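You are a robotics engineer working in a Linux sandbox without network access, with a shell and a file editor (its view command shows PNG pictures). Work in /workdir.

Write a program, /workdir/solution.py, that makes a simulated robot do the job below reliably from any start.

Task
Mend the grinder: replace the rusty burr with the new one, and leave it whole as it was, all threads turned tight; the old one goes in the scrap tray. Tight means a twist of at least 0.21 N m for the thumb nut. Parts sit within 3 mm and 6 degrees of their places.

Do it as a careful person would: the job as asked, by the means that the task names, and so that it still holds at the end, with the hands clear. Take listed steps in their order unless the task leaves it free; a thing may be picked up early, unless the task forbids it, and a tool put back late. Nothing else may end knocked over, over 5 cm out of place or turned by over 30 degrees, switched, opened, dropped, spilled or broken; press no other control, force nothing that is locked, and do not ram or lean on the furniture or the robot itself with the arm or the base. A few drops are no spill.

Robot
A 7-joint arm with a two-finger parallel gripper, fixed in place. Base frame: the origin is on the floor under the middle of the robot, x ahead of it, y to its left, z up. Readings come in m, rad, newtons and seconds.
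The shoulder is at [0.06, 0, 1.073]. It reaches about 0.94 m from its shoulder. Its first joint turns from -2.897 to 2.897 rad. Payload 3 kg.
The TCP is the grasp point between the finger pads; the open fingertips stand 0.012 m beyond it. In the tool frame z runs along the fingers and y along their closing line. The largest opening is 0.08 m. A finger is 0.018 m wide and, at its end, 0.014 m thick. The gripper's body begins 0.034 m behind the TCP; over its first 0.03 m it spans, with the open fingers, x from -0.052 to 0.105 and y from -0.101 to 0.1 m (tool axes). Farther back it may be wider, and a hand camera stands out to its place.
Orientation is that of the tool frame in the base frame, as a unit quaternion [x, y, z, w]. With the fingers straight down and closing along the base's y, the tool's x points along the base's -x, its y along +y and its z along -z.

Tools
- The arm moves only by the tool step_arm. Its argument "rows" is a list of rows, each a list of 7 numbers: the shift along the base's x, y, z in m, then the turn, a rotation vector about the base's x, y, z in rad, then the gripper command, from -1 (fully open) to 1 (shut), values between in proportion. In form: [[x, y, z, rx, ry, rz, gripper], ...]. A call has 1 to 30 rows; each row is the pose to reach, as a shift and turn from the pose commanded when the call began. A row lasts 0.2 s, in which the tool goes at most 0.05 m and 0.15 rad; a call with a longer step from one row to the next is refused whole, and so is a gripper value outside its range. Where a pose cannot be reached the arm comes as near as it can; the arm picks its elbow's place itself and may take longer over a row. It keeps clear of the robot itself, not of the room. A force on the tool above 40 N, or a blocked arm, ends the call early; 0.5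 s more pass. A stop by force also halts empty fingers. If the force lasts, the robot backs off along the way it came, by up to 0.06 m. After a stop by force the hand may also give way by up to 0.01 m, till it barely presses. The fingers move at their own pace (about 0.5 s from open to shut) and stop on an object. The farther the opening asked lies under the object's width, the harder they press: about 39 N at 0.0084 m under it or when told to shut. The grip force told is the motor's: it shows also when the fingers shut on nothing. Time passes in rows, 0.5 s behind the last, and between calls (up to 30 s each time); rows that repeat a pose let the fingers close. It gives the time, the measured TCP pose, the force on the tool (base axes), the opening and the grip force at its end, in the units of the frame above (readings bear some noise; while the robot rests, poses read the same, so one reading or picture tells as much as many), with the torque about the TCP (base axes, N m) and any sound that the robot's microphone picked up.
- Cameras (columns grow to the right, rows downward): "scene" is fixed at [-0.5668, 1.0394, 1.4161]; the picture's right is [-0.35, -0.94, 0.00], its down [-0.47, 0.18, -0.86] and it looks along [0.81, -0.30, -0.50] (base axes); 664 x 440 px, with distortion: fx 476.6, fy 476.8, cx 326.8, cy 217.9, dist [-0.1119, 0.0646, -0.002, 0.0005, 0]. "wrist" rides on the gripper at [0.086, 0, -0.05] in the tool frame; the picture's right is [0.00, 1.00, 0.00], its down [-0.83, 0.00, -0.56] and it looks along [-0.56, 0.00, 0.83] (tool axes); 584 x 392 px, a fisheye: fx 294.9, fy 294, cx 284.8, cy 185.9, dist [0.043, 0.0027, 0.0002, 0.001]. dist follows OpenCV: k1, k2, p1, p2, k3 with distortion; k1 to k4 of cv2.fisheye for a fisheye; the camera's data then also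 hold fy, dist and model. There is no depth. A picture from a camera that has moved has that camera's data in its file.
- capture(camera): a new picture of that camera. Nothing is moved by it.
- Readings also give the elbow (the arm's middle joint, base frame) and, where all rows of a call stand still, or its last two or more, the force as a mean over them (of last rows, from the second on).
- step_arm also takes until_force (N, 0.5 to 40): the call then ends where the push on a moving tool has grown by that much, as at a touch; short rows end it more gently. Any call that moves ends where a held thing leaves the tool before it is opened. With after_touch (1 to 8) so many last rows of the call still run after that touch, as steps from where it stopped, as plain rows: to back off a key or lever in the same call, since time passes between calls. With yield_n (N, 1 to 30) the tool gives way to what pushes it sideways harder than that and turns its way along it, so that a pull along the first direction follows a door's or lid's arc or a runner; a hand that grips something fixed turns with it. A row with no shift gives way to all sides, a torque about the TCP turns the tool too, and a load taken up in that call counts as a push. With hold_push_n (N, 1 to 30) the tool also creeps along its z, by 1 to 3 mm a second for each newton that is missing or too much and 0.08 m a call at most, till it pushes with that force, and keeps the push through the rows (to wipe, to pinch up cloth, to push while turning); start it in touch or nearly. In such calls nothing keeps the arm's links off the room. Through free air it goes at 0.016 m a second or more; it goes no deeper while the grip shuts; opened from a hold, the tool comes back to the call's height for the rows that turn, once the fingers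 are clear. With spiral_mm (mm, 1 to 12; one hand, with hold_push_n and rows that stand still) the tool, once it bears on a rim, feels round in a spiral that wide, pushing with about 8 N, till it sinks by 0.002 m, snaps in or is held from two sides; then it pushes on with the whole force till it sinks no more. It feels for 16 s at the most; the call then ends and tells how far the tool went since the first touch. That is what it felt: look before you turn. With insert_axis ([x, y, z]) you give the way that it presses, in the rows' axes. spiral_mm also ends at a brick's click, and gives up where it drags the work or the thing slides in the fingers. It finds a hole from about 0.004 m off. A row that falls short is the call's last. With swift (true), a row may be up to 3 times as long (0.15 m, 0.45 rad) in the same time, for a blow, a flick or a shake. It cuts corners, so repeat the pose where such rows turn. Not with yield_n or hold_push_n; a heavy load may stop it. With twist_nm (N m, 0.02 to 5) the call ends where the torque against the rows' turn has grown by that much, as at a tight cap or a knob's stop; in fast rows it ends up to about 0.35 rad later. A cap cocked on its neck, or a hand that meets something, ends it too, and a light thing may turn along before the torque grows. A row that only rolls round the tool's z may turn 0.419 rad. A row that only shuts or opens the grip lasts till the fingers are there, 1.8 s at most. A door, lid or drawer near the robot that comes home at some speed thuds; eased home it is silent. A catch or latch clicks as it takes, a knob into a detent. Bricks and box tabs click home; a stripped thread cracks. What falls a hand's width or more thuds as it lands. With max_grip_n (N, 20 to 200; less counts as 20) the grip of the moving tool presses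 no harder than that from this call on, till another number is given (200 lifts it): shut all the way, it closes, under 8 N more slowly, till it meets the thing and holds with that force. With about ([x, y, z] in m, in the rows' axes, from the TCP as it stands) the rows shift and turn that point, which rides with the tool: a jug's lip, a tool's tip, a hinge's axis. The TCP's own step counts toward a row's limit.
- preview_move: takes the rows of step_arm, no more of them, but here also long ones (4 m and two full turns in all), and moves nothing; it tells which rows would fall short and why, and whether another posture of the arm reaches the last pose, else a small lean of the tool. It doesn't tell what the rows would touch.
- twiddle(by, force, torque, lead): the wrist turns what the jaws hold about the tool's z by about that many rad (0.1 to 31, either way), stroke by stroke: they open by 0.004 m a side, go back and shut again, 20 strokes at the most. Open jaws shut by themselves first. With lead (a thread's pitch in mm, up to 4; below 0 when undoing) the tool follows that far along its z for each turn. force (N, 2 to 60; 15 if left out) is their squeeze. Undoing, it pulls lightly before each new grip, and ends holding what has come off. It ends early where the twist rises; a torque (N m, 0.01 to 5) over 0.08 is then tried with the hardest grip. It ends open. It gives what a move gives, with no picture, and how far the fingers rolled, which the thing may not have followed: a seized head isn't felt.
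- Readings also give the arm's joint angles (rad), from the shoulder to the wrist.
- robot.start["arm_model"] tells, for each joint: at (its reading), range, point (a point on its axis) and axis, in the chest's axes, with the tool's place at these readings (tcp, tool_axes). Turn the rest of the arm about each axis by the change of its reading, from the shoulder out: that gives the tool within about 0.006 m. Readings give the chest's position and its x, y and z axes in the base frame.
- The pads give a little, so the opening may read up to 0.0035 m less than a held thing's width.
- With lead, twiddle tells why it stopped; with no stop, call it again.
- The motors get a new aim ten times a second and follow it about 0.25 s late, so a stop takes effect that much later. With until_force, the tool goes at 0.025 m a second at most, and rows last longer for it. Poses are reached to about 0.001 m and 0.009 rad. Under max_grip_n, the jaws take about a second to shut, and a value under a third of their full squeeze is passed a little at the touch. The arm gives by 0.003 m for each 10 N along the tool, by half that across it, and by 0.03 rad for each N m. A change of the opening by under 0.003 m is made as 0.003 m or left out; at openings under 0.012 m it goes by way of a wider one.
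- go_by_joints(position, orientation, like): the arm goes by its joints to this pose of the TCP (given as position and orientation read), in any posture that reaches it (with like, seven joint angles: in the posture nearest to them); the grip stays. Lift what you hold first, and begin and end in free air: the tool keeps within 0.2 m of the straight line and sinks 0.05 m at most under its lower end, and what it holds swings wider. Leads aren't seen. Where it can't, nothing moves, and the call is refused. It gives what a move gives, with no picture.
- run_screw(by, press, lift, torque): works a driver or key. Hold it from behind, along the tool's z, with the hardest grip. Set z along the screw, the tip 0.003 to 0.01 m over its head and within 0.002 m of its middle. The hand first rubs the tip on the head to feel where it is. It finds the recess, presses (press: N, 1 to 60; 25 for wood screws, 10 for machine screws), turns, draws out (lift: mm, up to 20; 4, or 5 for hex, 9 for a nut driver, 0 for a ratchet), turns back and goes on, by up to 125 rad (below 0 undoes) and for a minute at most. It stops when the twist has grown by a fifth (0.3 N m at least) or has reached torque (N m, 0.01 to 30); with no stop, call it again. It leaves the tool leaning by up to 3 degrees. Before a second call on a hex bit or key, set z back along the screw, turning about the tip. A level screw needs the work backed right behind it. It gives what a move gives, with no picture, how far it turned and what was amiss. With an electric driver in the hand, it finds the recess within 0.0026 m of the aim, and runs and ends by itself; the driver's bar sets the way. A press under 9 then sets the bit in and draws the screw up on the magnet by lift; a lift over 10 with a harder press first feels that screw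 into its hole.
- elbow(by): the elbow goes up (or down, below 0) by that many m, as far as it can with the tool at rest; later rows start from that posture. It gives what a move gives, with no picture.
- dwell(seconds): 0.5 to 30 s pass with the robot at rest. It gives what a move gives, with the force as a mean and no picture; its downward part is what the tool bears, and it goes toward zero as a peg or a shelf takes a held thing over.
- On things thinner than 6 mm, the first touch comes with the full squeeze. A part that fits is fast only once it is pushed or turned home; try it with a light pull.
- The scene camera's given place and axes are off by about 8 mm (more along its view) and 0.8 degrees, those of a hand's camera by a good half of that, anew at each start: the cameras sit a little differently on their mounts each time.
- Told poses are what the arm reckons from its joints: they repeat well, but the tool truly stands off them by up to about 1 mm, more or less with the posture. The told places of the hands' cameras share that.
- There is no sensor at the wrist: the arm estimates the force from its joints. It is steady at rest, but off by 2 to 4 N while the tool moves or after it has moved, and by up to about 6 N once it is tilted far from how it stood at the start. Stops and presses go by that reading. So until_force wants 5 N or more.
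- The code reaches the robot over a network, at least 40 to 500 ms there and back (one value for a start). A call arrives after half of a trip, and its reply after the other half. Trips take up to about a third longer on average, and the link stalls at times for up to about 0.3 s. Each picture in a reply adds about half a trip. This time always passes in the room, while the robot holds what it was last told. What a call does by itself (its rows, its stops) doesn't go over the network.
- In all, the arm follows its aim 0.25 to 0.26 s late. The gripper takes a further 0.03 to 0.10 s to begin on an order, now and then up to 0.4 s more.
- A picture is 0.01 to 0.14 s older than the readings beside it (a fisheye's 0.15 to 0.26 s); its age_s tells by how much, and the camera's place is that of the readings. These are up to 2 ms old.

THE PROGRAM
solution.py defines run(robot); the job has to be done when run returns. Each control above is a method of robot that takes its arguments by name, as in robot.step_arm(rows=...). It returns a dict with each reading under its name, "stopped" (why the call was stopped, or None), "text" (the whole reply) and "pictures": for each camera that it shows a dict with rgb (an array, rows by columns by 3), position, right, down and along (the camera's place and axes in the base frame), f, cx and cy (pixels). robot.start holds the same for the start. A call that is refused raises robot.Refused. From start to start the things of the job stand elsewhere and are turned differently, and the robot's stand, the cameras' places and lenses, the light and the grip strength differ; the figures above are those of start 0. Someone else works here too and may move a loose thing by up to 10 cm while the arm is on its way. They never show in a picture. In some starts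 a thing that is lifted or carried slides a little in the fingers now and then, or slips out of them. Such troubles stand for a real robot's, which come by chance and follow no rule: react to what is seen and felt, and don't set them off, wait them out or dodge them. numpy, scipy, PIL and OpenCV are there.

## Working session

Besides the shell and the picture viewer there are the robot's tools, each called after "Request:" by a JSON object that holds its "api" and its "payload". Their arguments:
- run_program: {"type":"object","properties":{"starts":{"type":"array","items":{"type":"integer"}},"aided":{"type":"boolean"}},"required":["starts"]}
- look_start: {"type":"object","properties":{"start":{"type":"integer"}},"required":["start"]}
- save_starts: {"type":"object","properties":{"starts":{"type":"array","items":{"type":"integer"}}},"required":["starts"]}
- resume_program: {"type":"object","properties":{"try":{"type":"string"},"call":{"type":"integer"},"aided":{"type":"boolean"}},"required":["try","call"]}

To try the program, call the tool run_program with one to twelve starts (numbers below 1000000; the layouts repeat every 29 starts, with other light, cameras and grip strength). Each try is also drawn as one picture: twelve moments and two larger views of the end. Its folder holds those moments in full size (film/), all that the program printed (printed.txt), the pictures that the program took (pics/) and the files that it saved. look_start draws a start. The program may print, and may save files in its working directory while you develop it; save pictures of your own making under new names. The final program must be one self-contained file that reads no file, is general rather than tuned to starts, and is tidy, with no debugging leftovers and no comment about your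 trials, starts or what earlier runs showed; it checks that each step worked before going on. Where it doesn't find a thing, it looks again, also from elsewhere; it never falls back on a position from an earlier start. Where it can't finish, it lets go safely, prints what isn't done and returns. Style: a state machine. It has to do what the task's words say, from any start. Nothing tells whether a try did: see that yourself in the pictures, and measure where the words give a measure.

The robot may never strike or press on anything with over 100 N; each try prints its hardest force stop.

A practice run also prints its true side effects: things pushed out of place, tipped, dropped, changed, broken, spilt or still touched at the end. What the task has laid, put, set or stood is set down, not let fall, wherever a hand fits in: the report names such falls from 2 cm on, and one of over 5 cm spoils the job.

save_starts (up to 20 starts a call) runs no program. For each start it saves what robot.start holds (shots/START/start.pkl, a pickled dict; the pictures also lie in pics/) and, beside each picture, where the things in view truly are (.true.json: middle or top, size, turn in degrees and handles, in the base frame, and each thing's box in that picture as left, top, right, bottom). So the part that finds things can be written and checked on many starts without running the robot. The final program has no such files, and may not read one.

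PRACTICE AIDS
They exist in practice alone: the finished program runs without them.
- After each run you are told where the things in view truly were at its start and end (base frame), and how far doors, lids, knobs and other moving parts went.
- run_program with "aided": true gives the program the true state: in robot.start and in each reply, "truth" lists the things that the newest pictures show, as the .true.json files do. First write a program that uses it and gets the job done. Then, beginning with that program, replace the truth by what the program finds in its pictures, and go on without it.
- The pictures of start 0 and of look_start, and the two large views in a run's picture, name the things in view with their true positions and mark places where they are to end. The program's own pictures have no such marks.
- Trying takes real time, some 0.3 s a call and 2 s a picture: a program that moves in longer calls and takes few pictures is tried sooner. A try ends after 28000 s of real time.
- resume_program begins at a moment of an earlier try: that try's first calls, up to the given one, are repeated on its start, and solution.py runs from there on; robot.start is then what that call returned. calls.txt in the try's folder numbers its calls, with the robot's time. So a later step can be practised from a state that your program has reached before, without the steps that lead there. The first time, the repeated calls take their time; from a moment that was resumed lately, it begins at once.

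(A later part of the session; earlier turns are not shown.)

```bash
cd /workdir; mkdir -p dev view; cat > dev/mont.py <<'E'
import pickle,json,numpy as np,sys
from PIL import Image,ImageDraw
def load(s): return pickle.load(open(f'/workdir/shots/{s}/start.pkl','rb'))
def mont(ims,cols,labels=None):
    h,w=ims[0].shape[:2]; rows=(len(ims)+cols-1)//cols
    M=Image.new('RGB',(w*cols,h*rows)); D=ImageDraw.Draw(M)
    for i,im in enumerate(ims):
        M.paste(Image.fromarray(im),((i%cols)*w,(i//cols)*h))
        if labels: D.text(((i%cols)*w+4,(i//cols)*h+4),str(labels[i]),fill=(255,255,0))
    return M
if __name__=='__main__':
  for k in range(4):
    ss=list(range(k*9,min(29,k*9+9)))
    for c in ['scene','wrist']:
        mont([load(s)['pictures'][c]['rgb'] for s in ss],3,ss).save(f'/workdir/view/{c}{k}.jpg',quality=90)
E
python3 dev/mont.py; grep -h -o '{"name": "new burr"[^}]*}' shots/{9,10,26}/pics/000_scene.true.json
```

```text
{"name": "new burr", "centre": [0.54, -0.222, 0.739], "size": [0.03, 0.029, 0.03], "yaw": 95.0, "tilt": 23, "foot_top_z": [0.72, 0.759], "box": [417, 226, 427, 236]}
{"name": "new burr", "centre": [0.537, 0.333, 0.739], "size": [0.03, 0.029, 0.03], "yaw": 70.0, "tilt": 21, "foot_top_z": [0.718, 0.761], "box": [411, 202, 418, 214]}
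{"name": "new burr", "centre": [0.604, 0.439, 0.74], "size": [0.03, 0.029, 0.03], "yaw": 122.0, "tilt": 29, "foot_top_z": [0.719, 0.761], "box": [477, 352, 496, 375]}
```

View /workdir/view/scene0.jpg

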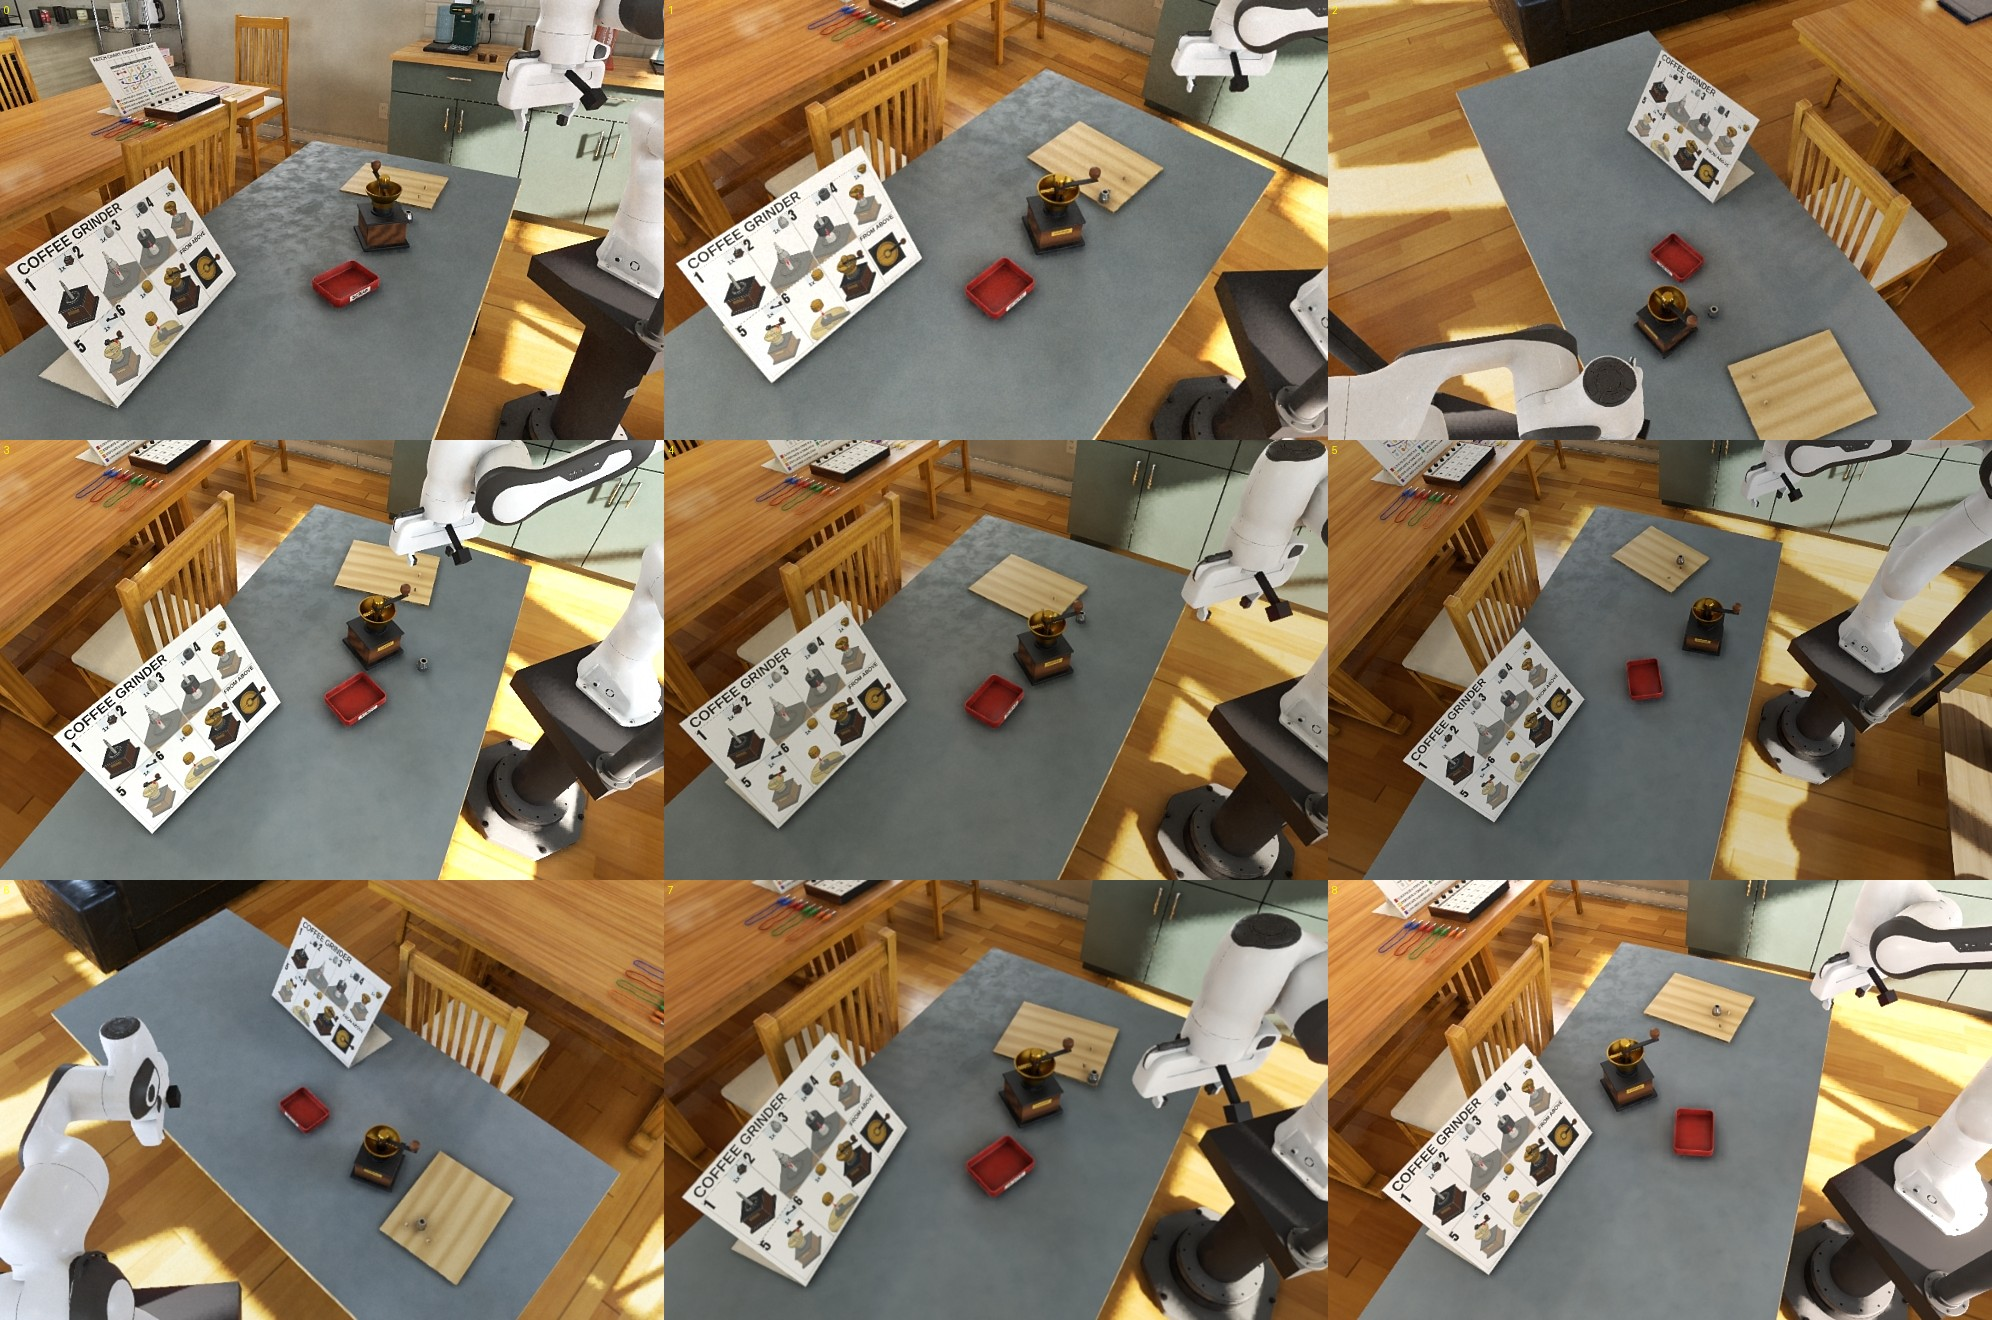

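View /workdir/view/wrist0.jpg

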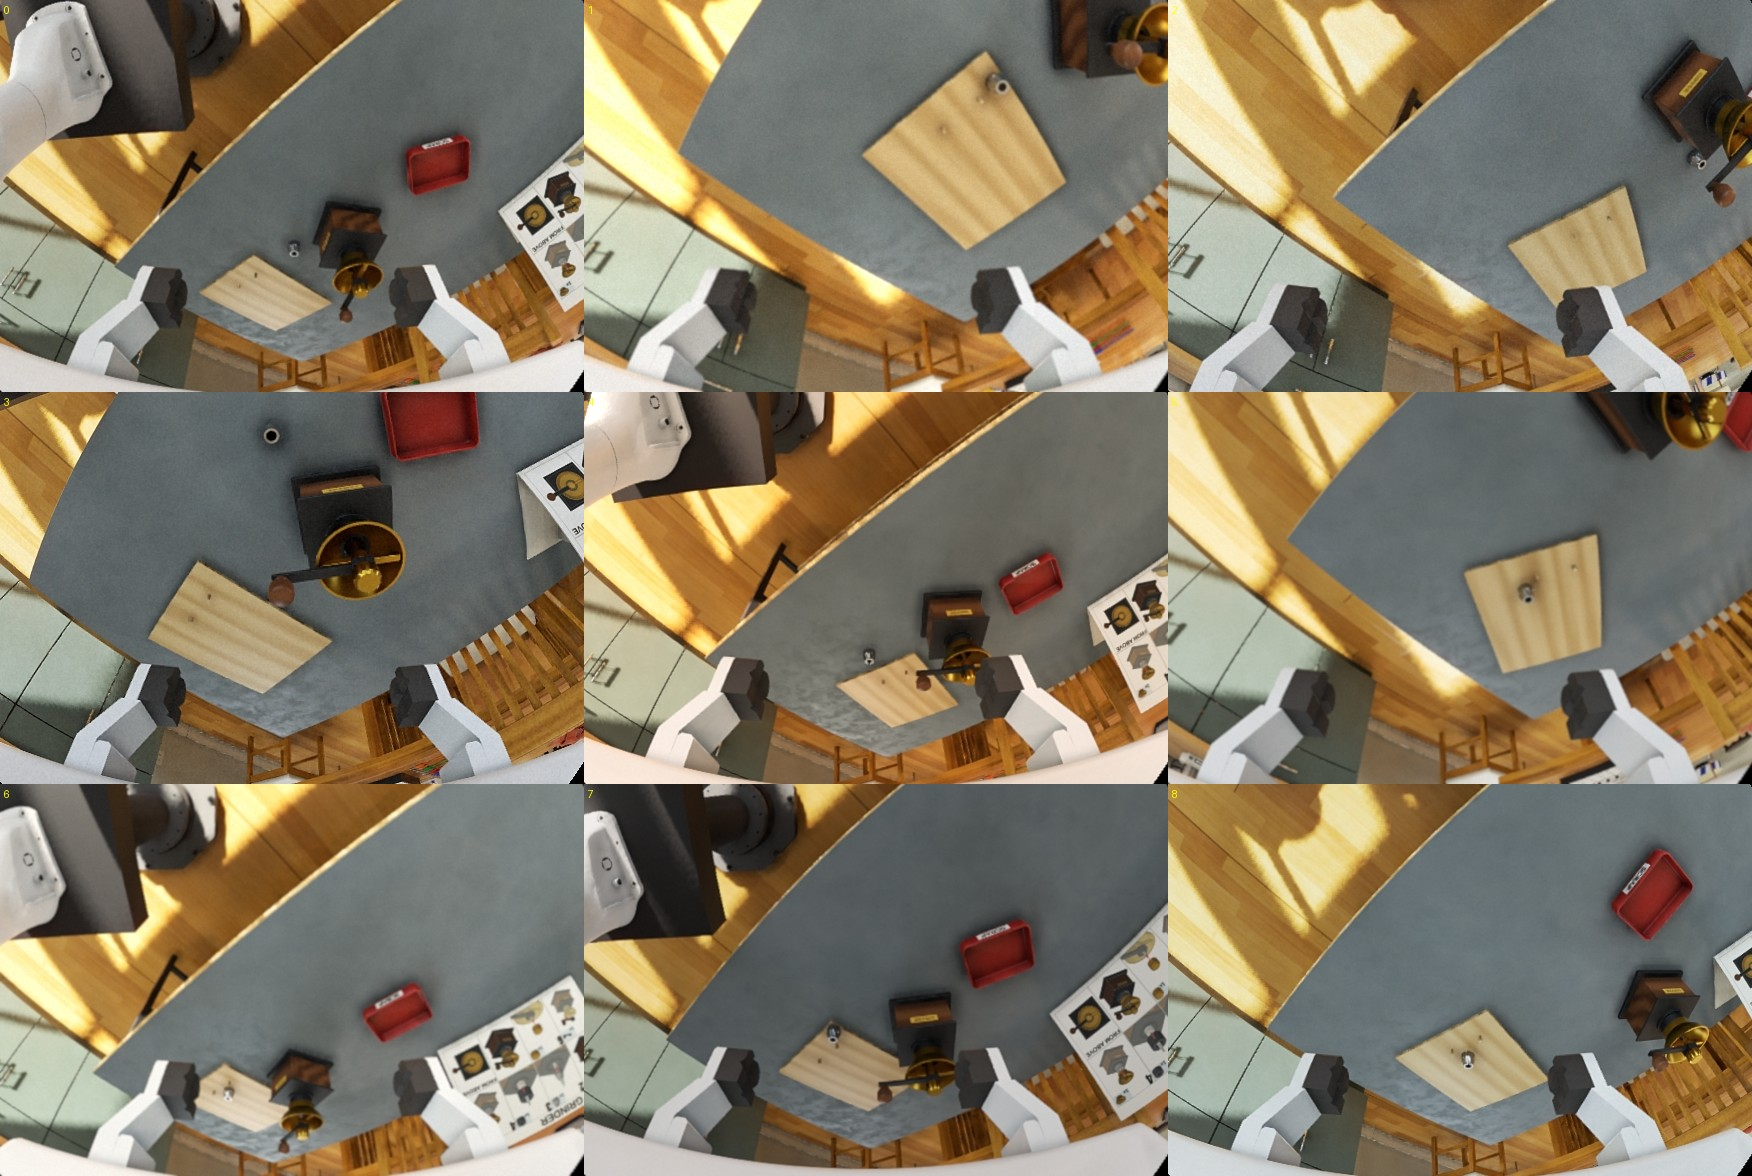

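View /workdir/view/scene1.jpg

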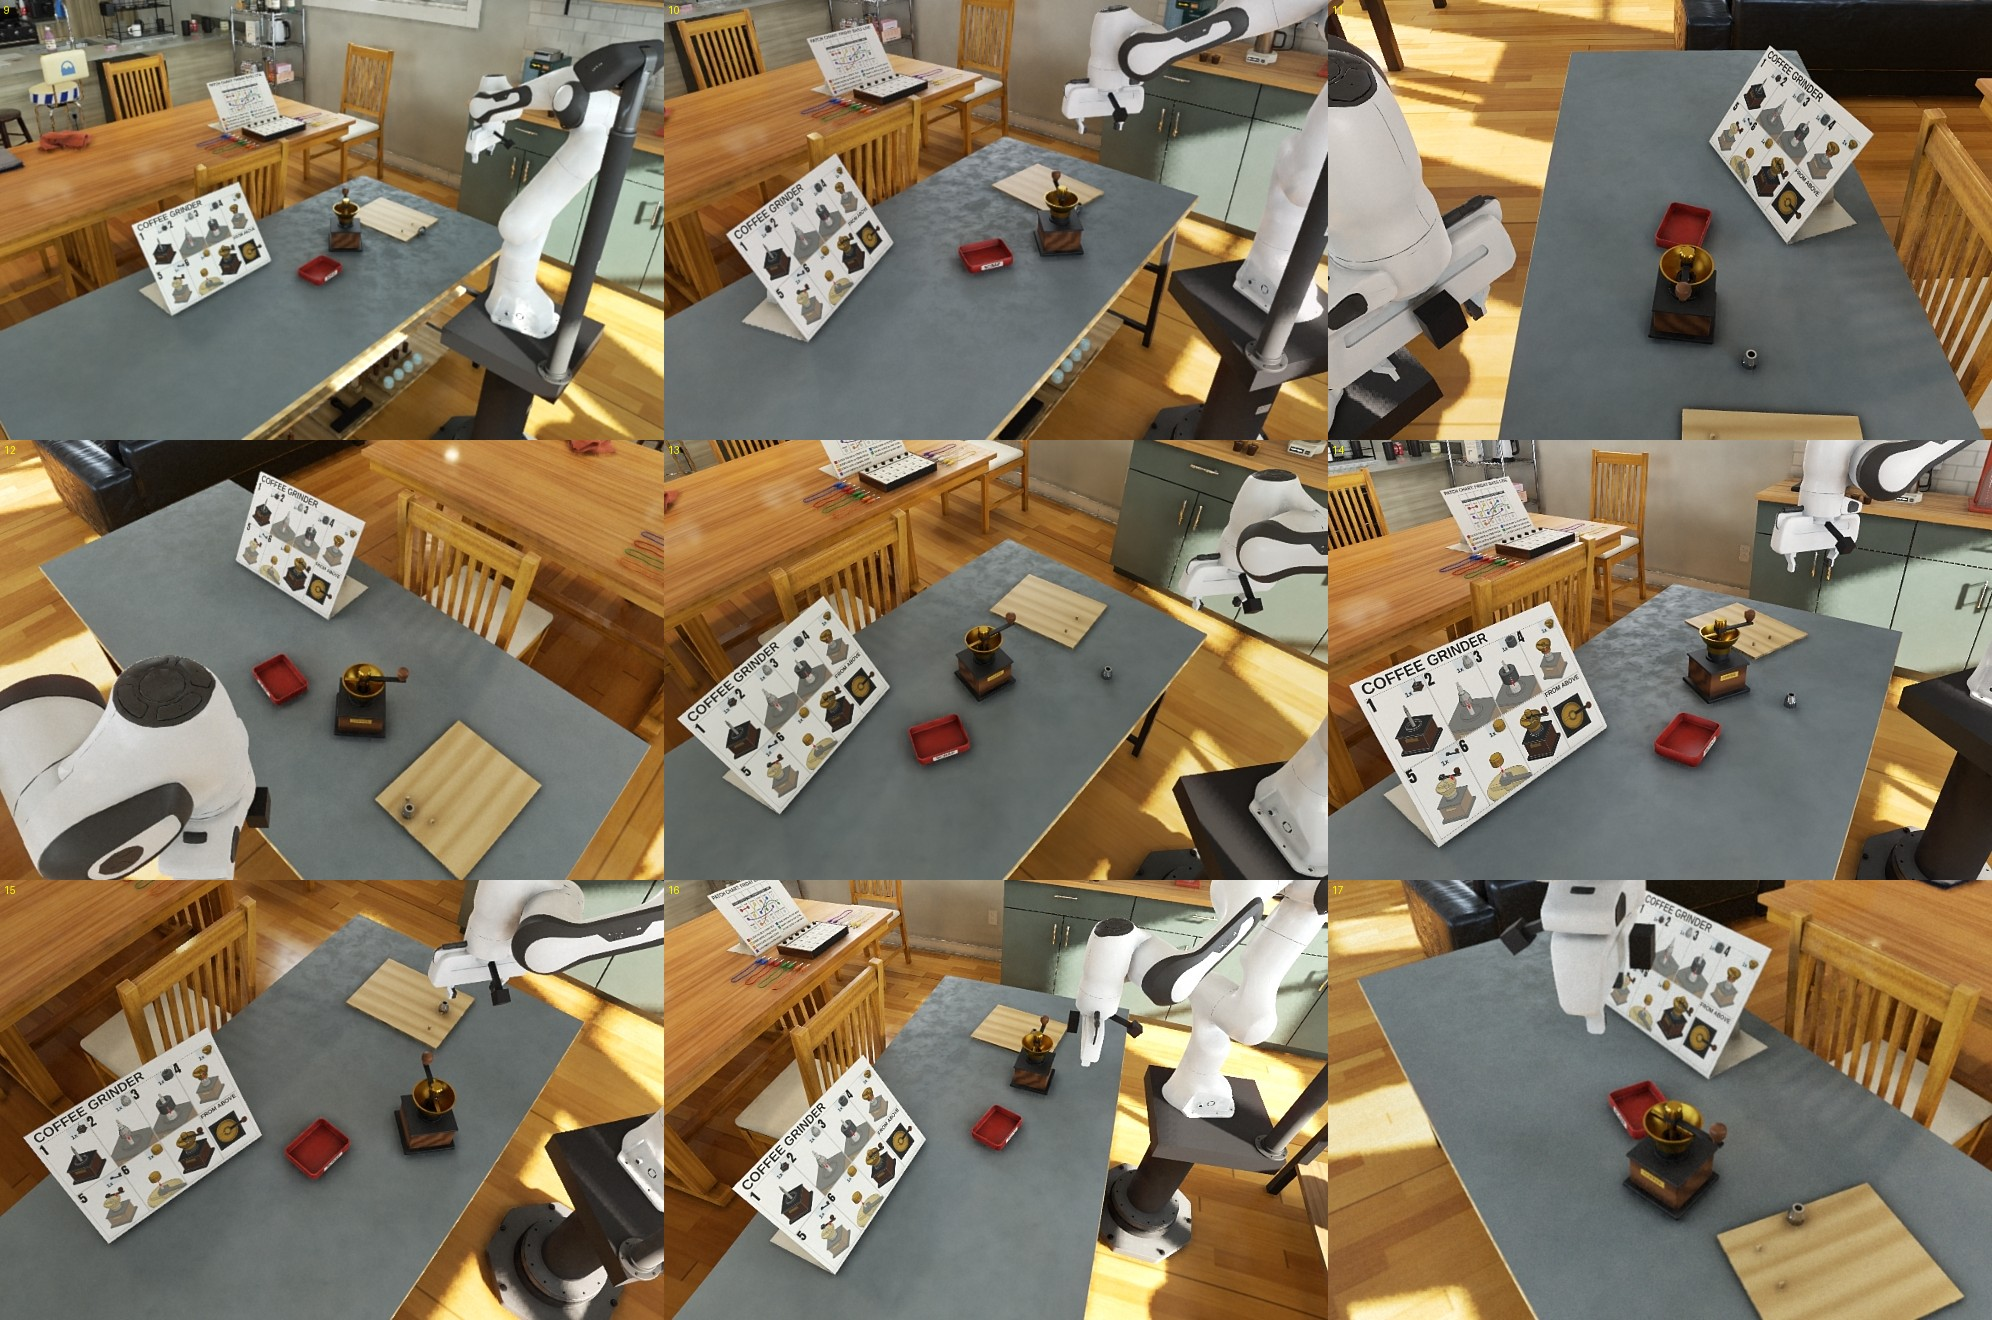

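View /workdir/view/wrist1.jpg

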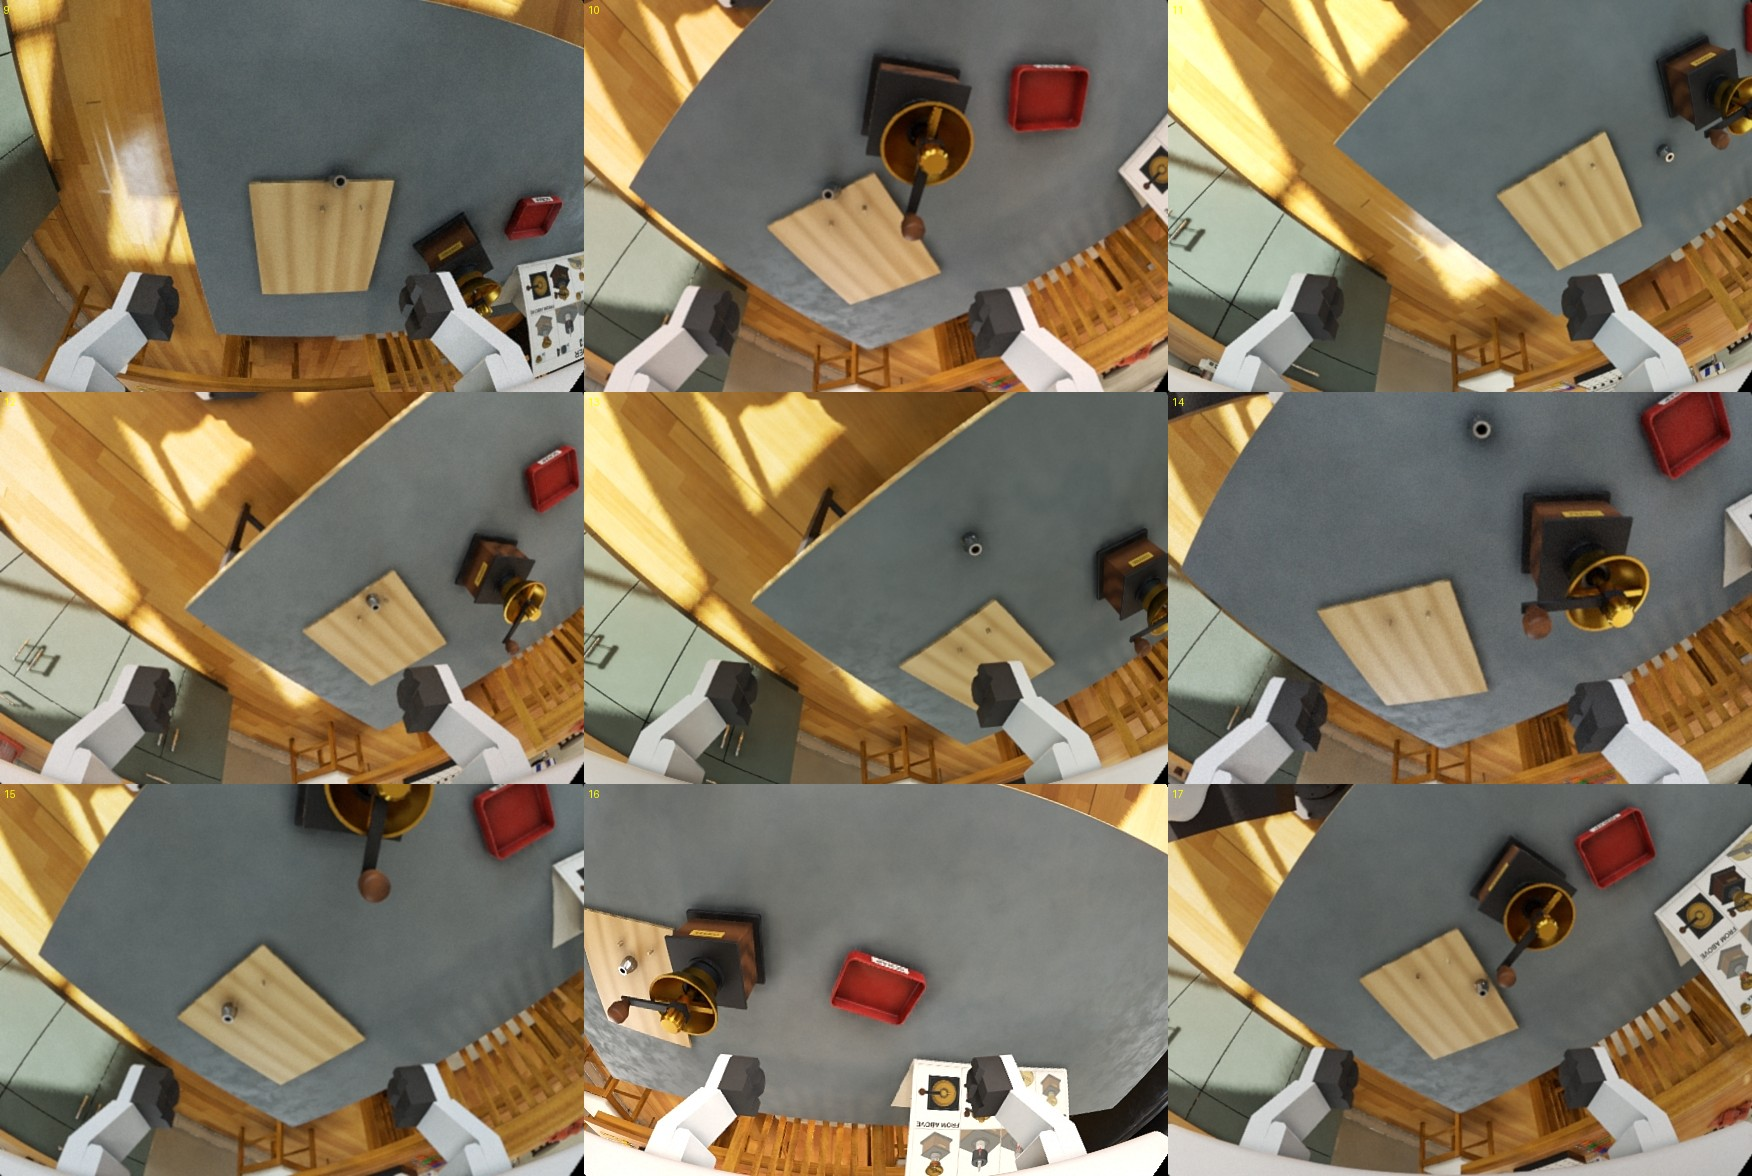

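```bash
cd /workdir; cat > dev/base.py <<'E'
import numpy as np, cv2, pickle
from scipy.spatial.transform import Rotation as Rot

def down(yaw):
    return Rot.from_euler('z', yaw) * Rot.from_quat([0,1,0,0])

class Arm:
    def __init__(s, robot):
        s.r=robot; s.last=robot.start
        s.p=np.array(robot.start['position'],float); s.R=Rot.from_quat(robot.start['orientation']); s.g=-1.0
        s.shots=[]; s.truth={}
        s.note(robot.start)
    def note(s,o):
        s.last=o if 'position' in o else s.last
        t=o.get('truth')
        if t:
            if isinstance(t,dict): t=t.get('things',t)
            for x in t: s.truth[x['name']]=x
    def pos(s): return np.array(s.last['position'])
    def rot(s): return Rot.from_quat(s.last['orientation'])
    def sync(s): s.p=s.pos(); s.R=s.rot()
    def show(s,tag):
        o=s.last
        e=(s.rot()*Rot.from_quat([0,1,0,0]).inv()).as_euler('zyx',degrees=True)
        print(tag,'t',o['t'],'cmd',np.round(s.p,4),'pos',o['position'],'ypr',np.round(e,2),'F',o['wrist_force'],'T',o['wrist_torque'],'op',o['opening'],'ff',o['finger_force'],'stop',o['stopped'])
    def move(s,p=None,R=None,g=None,step=0.04,turn=0.13,hold=0,**kw):
        p=s.p if p is None else np.array(p,float); R=s.R if R is None else R
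        if g is not None: s.g=g
        while True:
            d=p-s.p; rv=(R*s.R.inv()).as_rotvec()
            n=max(1,int(np.ceil(max(np.linalg.norm(d)/step,np.linalg.norm(rv)/turn))))
            m=min(n,30-hold)
            rows=[[*(d*k/n),*(rv*k/n),s.g] for k in range(1,m+1)]
            if m==n: rows+= [rows[-1]]*hold
            o=s.r.step_arm(rows=[[float(x) for x in r] for r in rows],**kw); s.note(o)
            if o['stopped']:
                s.sync(); return o
            s.p=s.p+d*m/n; s.R=Rot.from_rotvec(rv*m/n)*s.R
            if m==n: return o
    def shot(s,tag,cam='wrist'):
        o=s.r.capture(camera=cam); s.note(o)
        s.shots.append(dict(tag=tag,pic=o['pictures'][cam],p=s.pos(),q=s.rot().as_quat(),op=s.last['opening']))
        return o
    def save(s):
        pickle.dump(s.shots,open('shots.pkl','wb'))
def grip(w): return float(np.clip(1-2*w/0.08,-1,1))
E
cat > dev/e1.py <<'E'
def run(robot):
    a=Arm(robot)
    print(robot.start['truth'])
    G=np.array(a.truth['thumb nut']['centre']); gy=np.radians(a.truth['thumb nut']['yaw'])
    B=np.array(a.truth['new burr']['centre'])
    o=a.move([G[0],G[1],1.05],down(gy)); print(o['text'],o.keys(),o['pictures'].keys()); a.show('m')
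    o=a.shot('hi'); print(o['text'],o.keys())
    for y in [0,1.57,3.0]:
        a.move([G[0],G[1],0.96],down(gy+y)); a.show('y'); print(a.last['joint angles']); a.shot('y%.1f'%y)
    # side view
    R=down(gy+1.57)*Rot.from_euler('y',-0.75)
    a.move([G[0],G[1],1.0],down(gy+1.57))
    ax=R.apply([-0.56,0,0.83]); c=np.array([G[0],G[1],0.86])-ax*0.17
    p=c-R.apply([0.086,0,-0.05]); print(p)
    a.move([p[0],p[1],1.0],R); a.move(p,R); a.show('side'); a.shot('side')
    a.move([p[0],p[1],1.0],R)
    a.move([B[0],B[1],1.0],down(gy))
    a.move([B[0],B[1]-0.03,0.95],down(gy-1.57)); a.shot('burrhi')
    a.move([B[0],B[1]-0.03,0.88],down(gy-1.57)); a.show('b'); a.shot('burr')
    a.move([B[0],B[1]-0.03,1.0],down(gy-1.57))
    a.move([0.68,0.3,1.0],down(0.5)); a.shot('boardhi')
    a.move([0.62,0.3,0.83],down(0.5)); a.shot('board')
    a.move([0.62,0.3,1.05],down(0.5))
    a.move([0.2,0.7,1.1],down(1.2)*Rot.from_euler('y',-0.5)); a.shot('card')
    a.save()
E
cat dev/base.py dev/e1.py > solution.py
```

```text
(no output)
```

Request:
{"api": "run_program", "payload": {"starts": [0], "aided": true}}

```text
start 0: the program ran to its end; ended at 37 s after 26 calls; force stops 0; side effects: none; picture: runs/003_start0/film.png
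truly, at the start (base frame, m): hand grinder body middle [0.402, 0.523, 0.81], turned -11.0 degrees; new burr middle [0.46, 0.409, 0.735], turned 167.0 degrees; ring burr middle [0.402, 0.523, 0.82], turned -11.0 degrees; bean hopper middle [0.402, 0.523, 0.852], turned -11.0 degrees; grinder crank middle [0.444, 0.515, 0.895], turned -11.0 degrees; thumb nut middle [0.402, 0.523, 0.898], turned -11.0 degrees; mill scrap top [0.237, 0.693, 0.724], turned -72.0 degrees
truly, at the end (base frame, m): hand grinder body middle [0.402, 0.523, 0.81], turned -11.0 degrees; new burr middle [0.46, 0.409, 0.735], turned 167.0 degrees; ring burr middle [0.402, 0.523, 0.82], turned -11.0 degrees; bean hopper middle [0.402, 0.523, 0.852], turned -11.0 degrees; grinder crank middle [0.444, 0.515, 0.895], turned -11.0 degrees; thumb nut middle [0.402, 0.523, 0.898], turned -11.0 degrees; rusty burr middle [0.402, 0.523, 0.819], turned -11.0 degrees; mill scrap top [0.237, 0.693, 0.724], turned -72.0 degrees; scrap tray middle [0.237, 0.693, 0.734], turned -72.0 degrees
': -11.0, 'tilt': 0, 'foot_top_z': [0.804, 0.836]}, {'name': 'bean hopper', 'centre': [0.402, 0.523, 0.852], 'size': [0.096, 0.096, 0.048], 'yaw': -11.0, 'tilt': 0, 'foot_top_z': [0.828, 0.876]}, {'name': 'grinder crank', 'centre': [0.444, 0.515, 0.895], 'size': [0.108, 0.026, 0.038], 'yaw': -11.0, 'tilt': 0, 'foot_top_z': [0.876, 0.914]}, {'name': 'thumb nut', 'centre': [0.402, 0.523, 0.898], 'size': [0.028, 0.028, 0.018], 'yaw': -11.0, 'tilt': 0, 'foot_top_z': [0.889, 0.907]}, {'name': 'mill scrap', 'top': [0.237, 0.693, 0.724], 'size': [0.124, 0.094], 'yaw': -72.0}]
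t: 2.6
position: [0.4025, 0.5233, 1.0497]
orientation: [0.097, 0.995, 0.001, -0.003]
wrist_force: [0.7, 1.1, -0.7]
wrist_torque: [0.02, 0.08, -0.21]
opening: 0.0801
finger_force: 0.1
joint angles: [0.827, 0.253, 0.178, 1.794, -0.045, 1.098, 1.213]
elbow: [0.1561, 0.1261, 1.358]
joints allow a turn about the tool's z of: [0.873, -5.411]
chest position: [-0.0001, 0.0001, 1.073]
chest axes: [[1.0, 0.0, 0.0001], [0.0, 1.0, 0.0], [-0.0001, 0.0, 1.0]] dict_keys(['stopped', 'text', 't', 'position', 'orientation', 'wrist_force', 'wrist_torque', 'opening', 'finger_force', 'joint angles', 'elbow', "joints allow a turn about the tool's z of", 'chest position', 'chest axes', 'truth', 'pictures']) dict_keys([])
m t 2.6 cmd [0.402 0.523 1.05 ] pos [0.4025, 0.5233, 1.0497] ypr [-11.14   0.33   0.15] F [0.7, 1.1, -0.7] T [0.02, 0.08, -0.21] op 0.0801 ff 0.1 stop None
taken dict_keys(['stopped', 'text', 'taken', 'truth', 'pictures'])
y t 3.8 cmd [0.402 0.523 0.96 ] pos [0.4022, 0.5233, 0.9592] ypr [-11.14   0.22   0.14] F [0.8, 0.3, 1.4] T [0.17, 0.18, 0.06] op 0.0801 ff 0.0 stop None
[0.874, 0.353, 0.126, 1.897, -0.051, 0.895, 1.218]
y t 7.1 cmd [0.402 0.523 0.96 ] pos [0.4021, 0.5234, 0.9601] ypr [ 7.897e+01  2.000e-02 -1.600e-01] F [1.2, 2.0, -0.4] T [0.0, 0.16, 0.0] op 0.0801 ff 0.1 stop None
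[0.667, 0.37, 0.353, 1.892, -0.159, 0.908, -0.284]
y t 9.9 cmd [0.402 0.523 0.96 ] pos [0.4022, 0.523, 0.959] ypr [ 1.6111e+02  1.5000e-01 -2.1000e-01] F [1.0, 0.0, 0.3] T [0.02, 0.12, -0.18] op 0.0801 ff 0.1 stop None
[0.468, 0.41, 0.572, 1.887, -0.272, 0.927, -1.644]
[0.38881304 0.45544623 0.92038578]
side t 15.8 cmd [0.3888 0.4554 0.9204] pos [0.3891, 0.4558, 0.9203] ypr [81.8  -7.63 42.37] F [0.8, 2.4, 0.6] T [-0.16, 0.1, -0.27] op 0.0801 ff 0.2 stop None
b t 24.7 cmd [0.46  0.379 0.88 ] pos [0.4598, 0.379, 0.8797] ypr [-100.87   -0.15   -0.18] F [1.2, -0.7, 0.5] T [0.14, 0.17, -0.05] op 0.0801 ff 0.0 stop None
```

```bash
cd /workdir; ls -R runs/003_start0 | head -60; cat runs/003_start0/calls.txt | head; cat > dev/sv.py <<'E'
import sys,pickle,glob,cv2
sys.path.insert(0,'/workdir/dev')
from mont import mont
run=glob.glob(f'/workdir/runs/{sys.argv[1]}*')[0]
S=pickle.load(open(run+'/shots.pkl','rb'))
sc=float(sys.argv[2]); cols=int(sys.argv[3])
idx=eval(sys.argv[4]) if len(sys.argv)>4 else range(len(S))
crop=eval(sys.argv[5]) if len(sys.argv)>5 else (0,0,584,392)
ims=[cv2.resize(cv2.resize(S[i]['pic']['rgb'],(584,392))[crop[1]:crop[3],crop[0]:crop[2]],None,fx=sc,fy=sc,interpolation=cv2.INTER_CUBIC) for i in idx]
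mont(ims,cols,[f"{i} {S[i]['tag']}" for i in idx]).save('/workdir/view/m.jpg',quality=92)
E
python3 dev/sv.py 003 1.6 2 "[1,2,3,4,6,8]"
```

```text
runs/003_start0:
calls.txt
film
film.png
pics
printed.txt
shots.pkl
solution.py

runs/003_start0/film:
00_0s.png
01_7s.png
02_7s.png
03_13s.png
04_20s.png
05_20s.png
06_26s.png
07_26s.png
08_32s.png
09_37s.png
10_37s.png
11_37s.png

runs/003_start0/pics:
000_scene.json
000_scene.png
000_wrist.json
000_wrist.png
002_wrist.json
002_wrist.png
004_wrist.json
004_wrist.png
007_wrist.json
007_wrist.png
009_wrist.json
009_wrist.png
014_wrist.json
014_wrist.png
019_wrist.json
019_wrist.png
021_wrist.json
021_wrist.png
025_wrist.json
025_wrist.png
028_wrist.json
028_wrist.png
032_wrist.json
032_wrist.png
1 2.6 s step_arm
2 2.6 s capture
3 3.8 s step_arm
4 3.9 s capture
5 7.1 s step_arm
6 7.1 s capture
7 9.9 s step_arm
8 10.0 s capture
9 12.8 s step_arm
10 14.8 s step_arm
```

View /workdir/view/m.jpg

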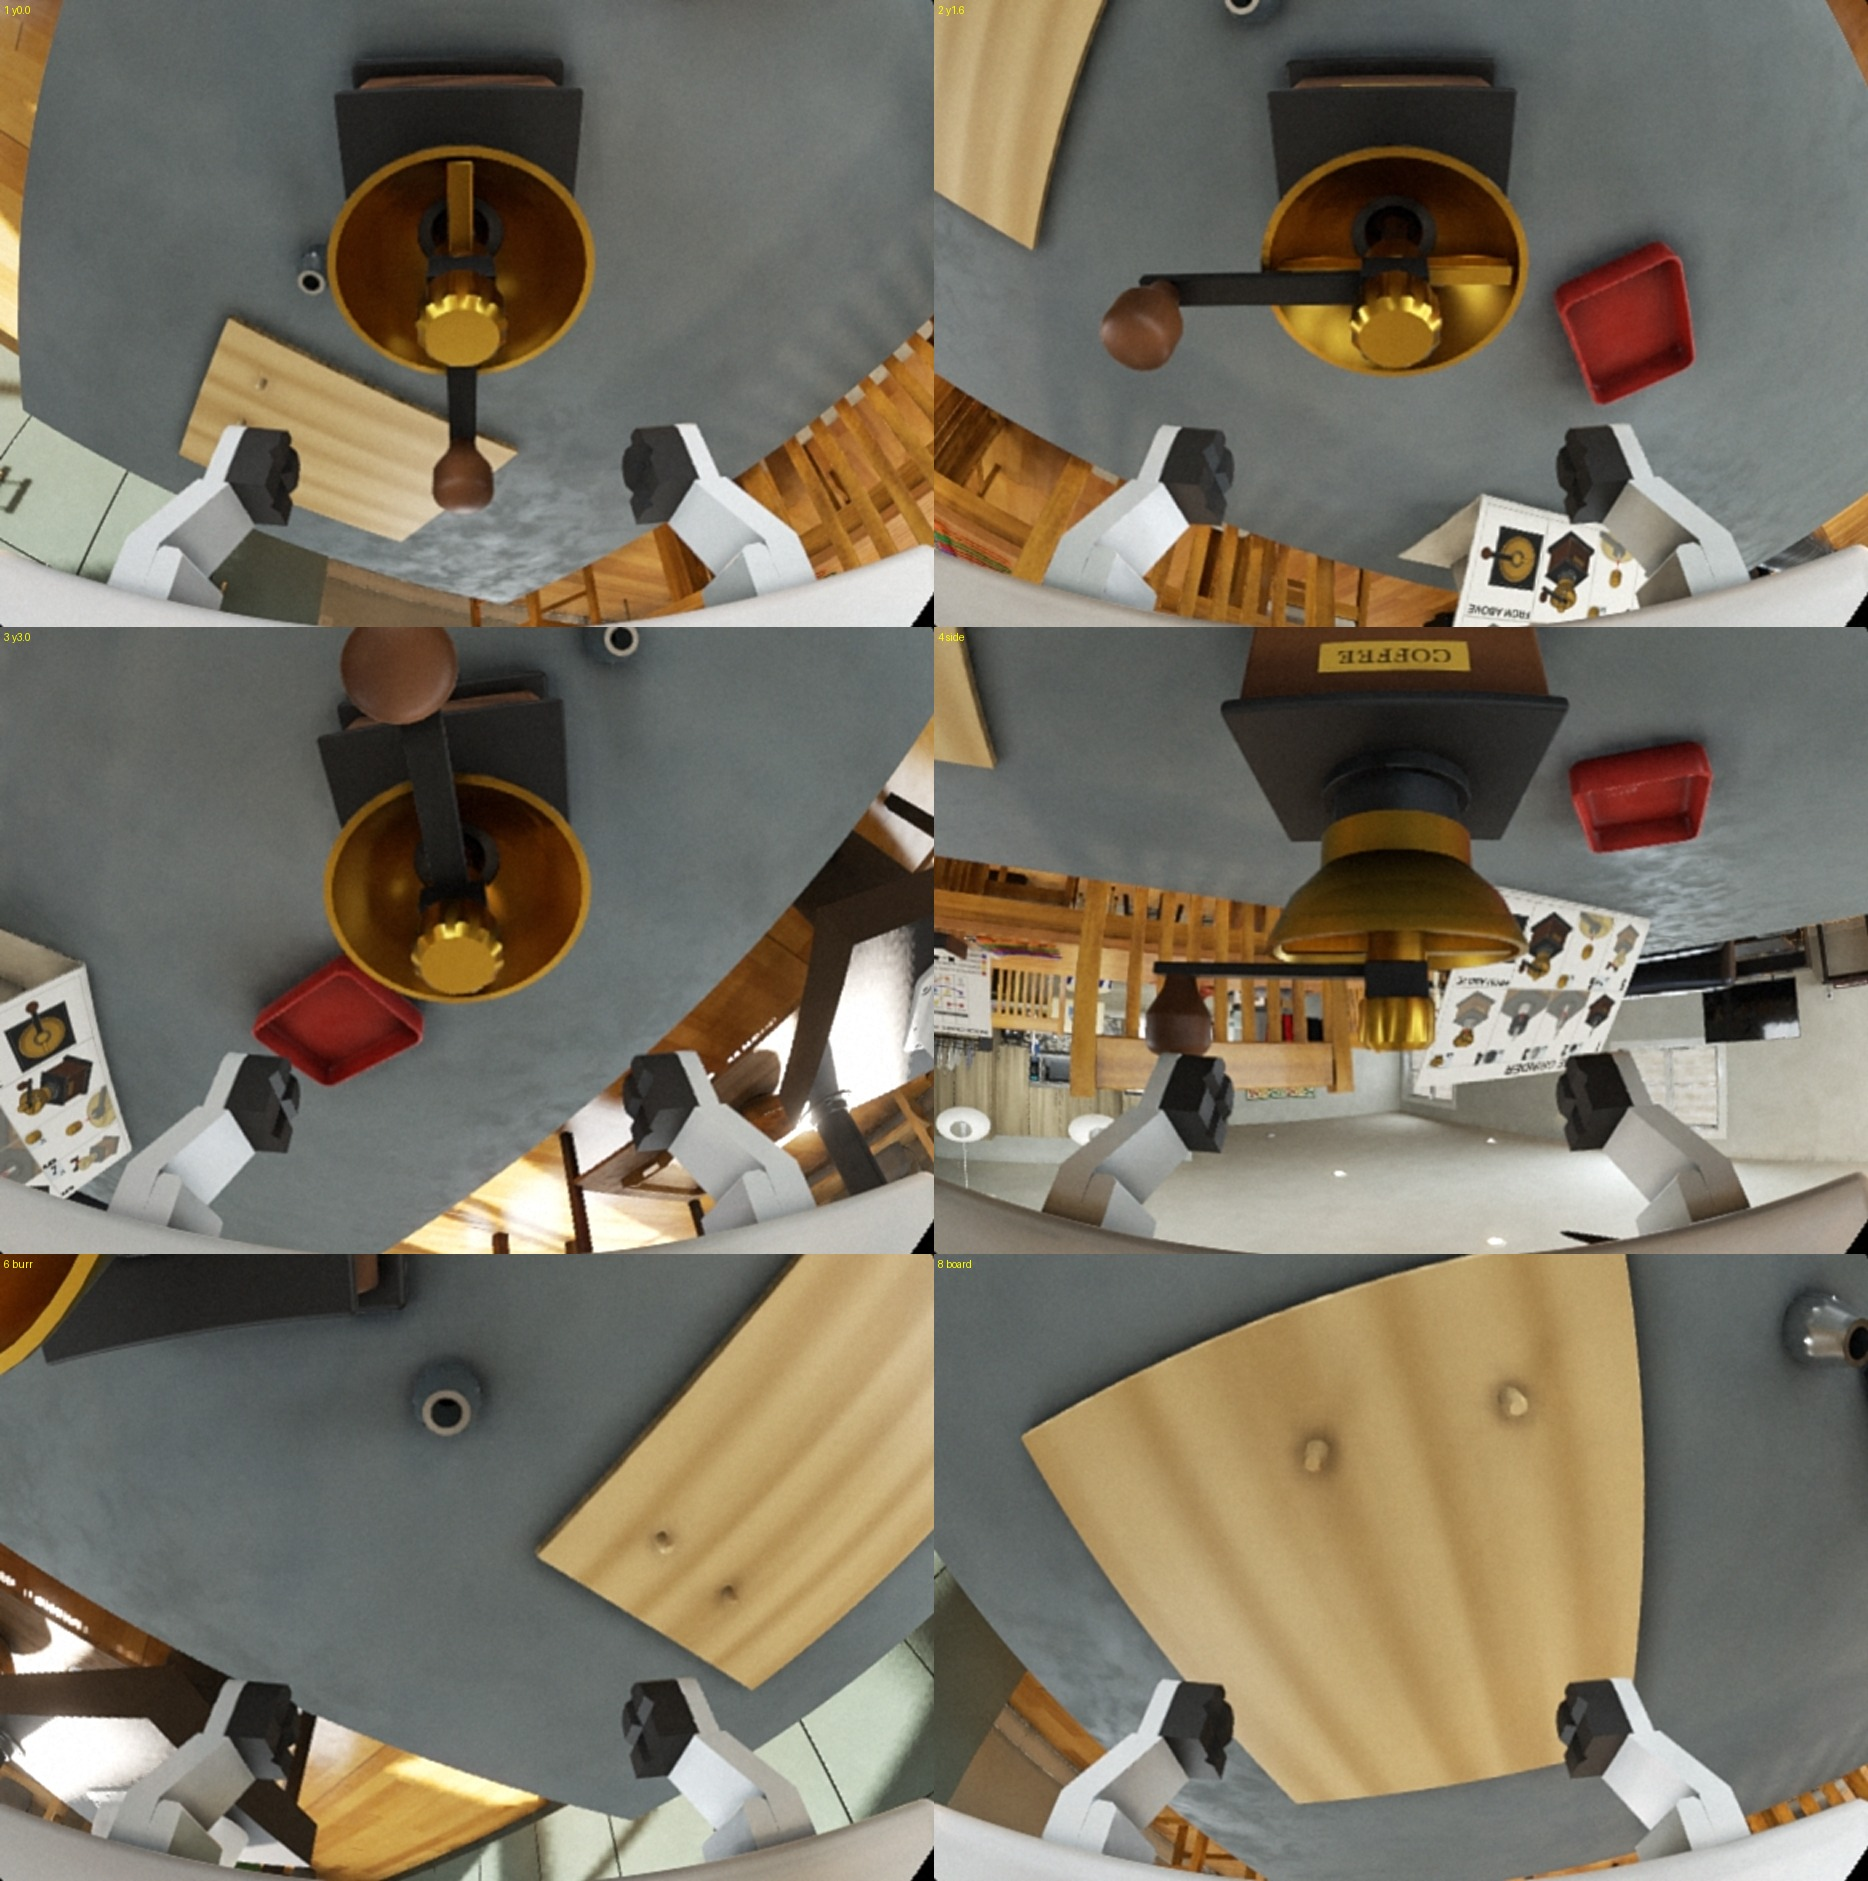

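```bash
cd /workdir; python3 -c "
import pickle,cv2,numpy as np
from PIL import Image
S=pickle.load(open('runs/003_start0/shots.pkl','rb'))
a=cv2.resize(S[9]['pic']['rgb'][::-1,::-1],None,fx=2,fy=2,interpolation=cv2.INTER_CUBIC)
b=cv2.resize(S[4]['pic']['rgb'][40:290,110:402][::-1,::-1],None,fx=4,fy=4,interpolation=cv2.INTER_CUBIC)
b=(255*(b/255.)**0.6).astype(np.uint8)
Image.fromarray(np.vstack([a,b])).save('view/m.jpg',quality=92)
print({k:v for k,v in S[4]['pic'].items() if k!='rgb'},S[4]['p'],S[4]['q'])
"
```

```text
{'position': array([0.3689, 0.359 , 0.8983]), 'right': array([-0.981 ,  0.194 , -0.0013]), 'down': array([0.0418, 0.218 , 0.9751]), 'along': array([ 0.1895,  0.9565, -0.222 ]), 'f': 294.9, 'cx': 284.8, 'cy': 185.9, 'fy': 294.0, 'dist': array([0.043 , 0.0027, 0.0002, 0.001 ]), 'model': 'fisheye', 'age_s': 0.239} [0.3891 0.4558 0.9203] [-0.5909542   0.71894428  0.23198202  0.28297807]
```

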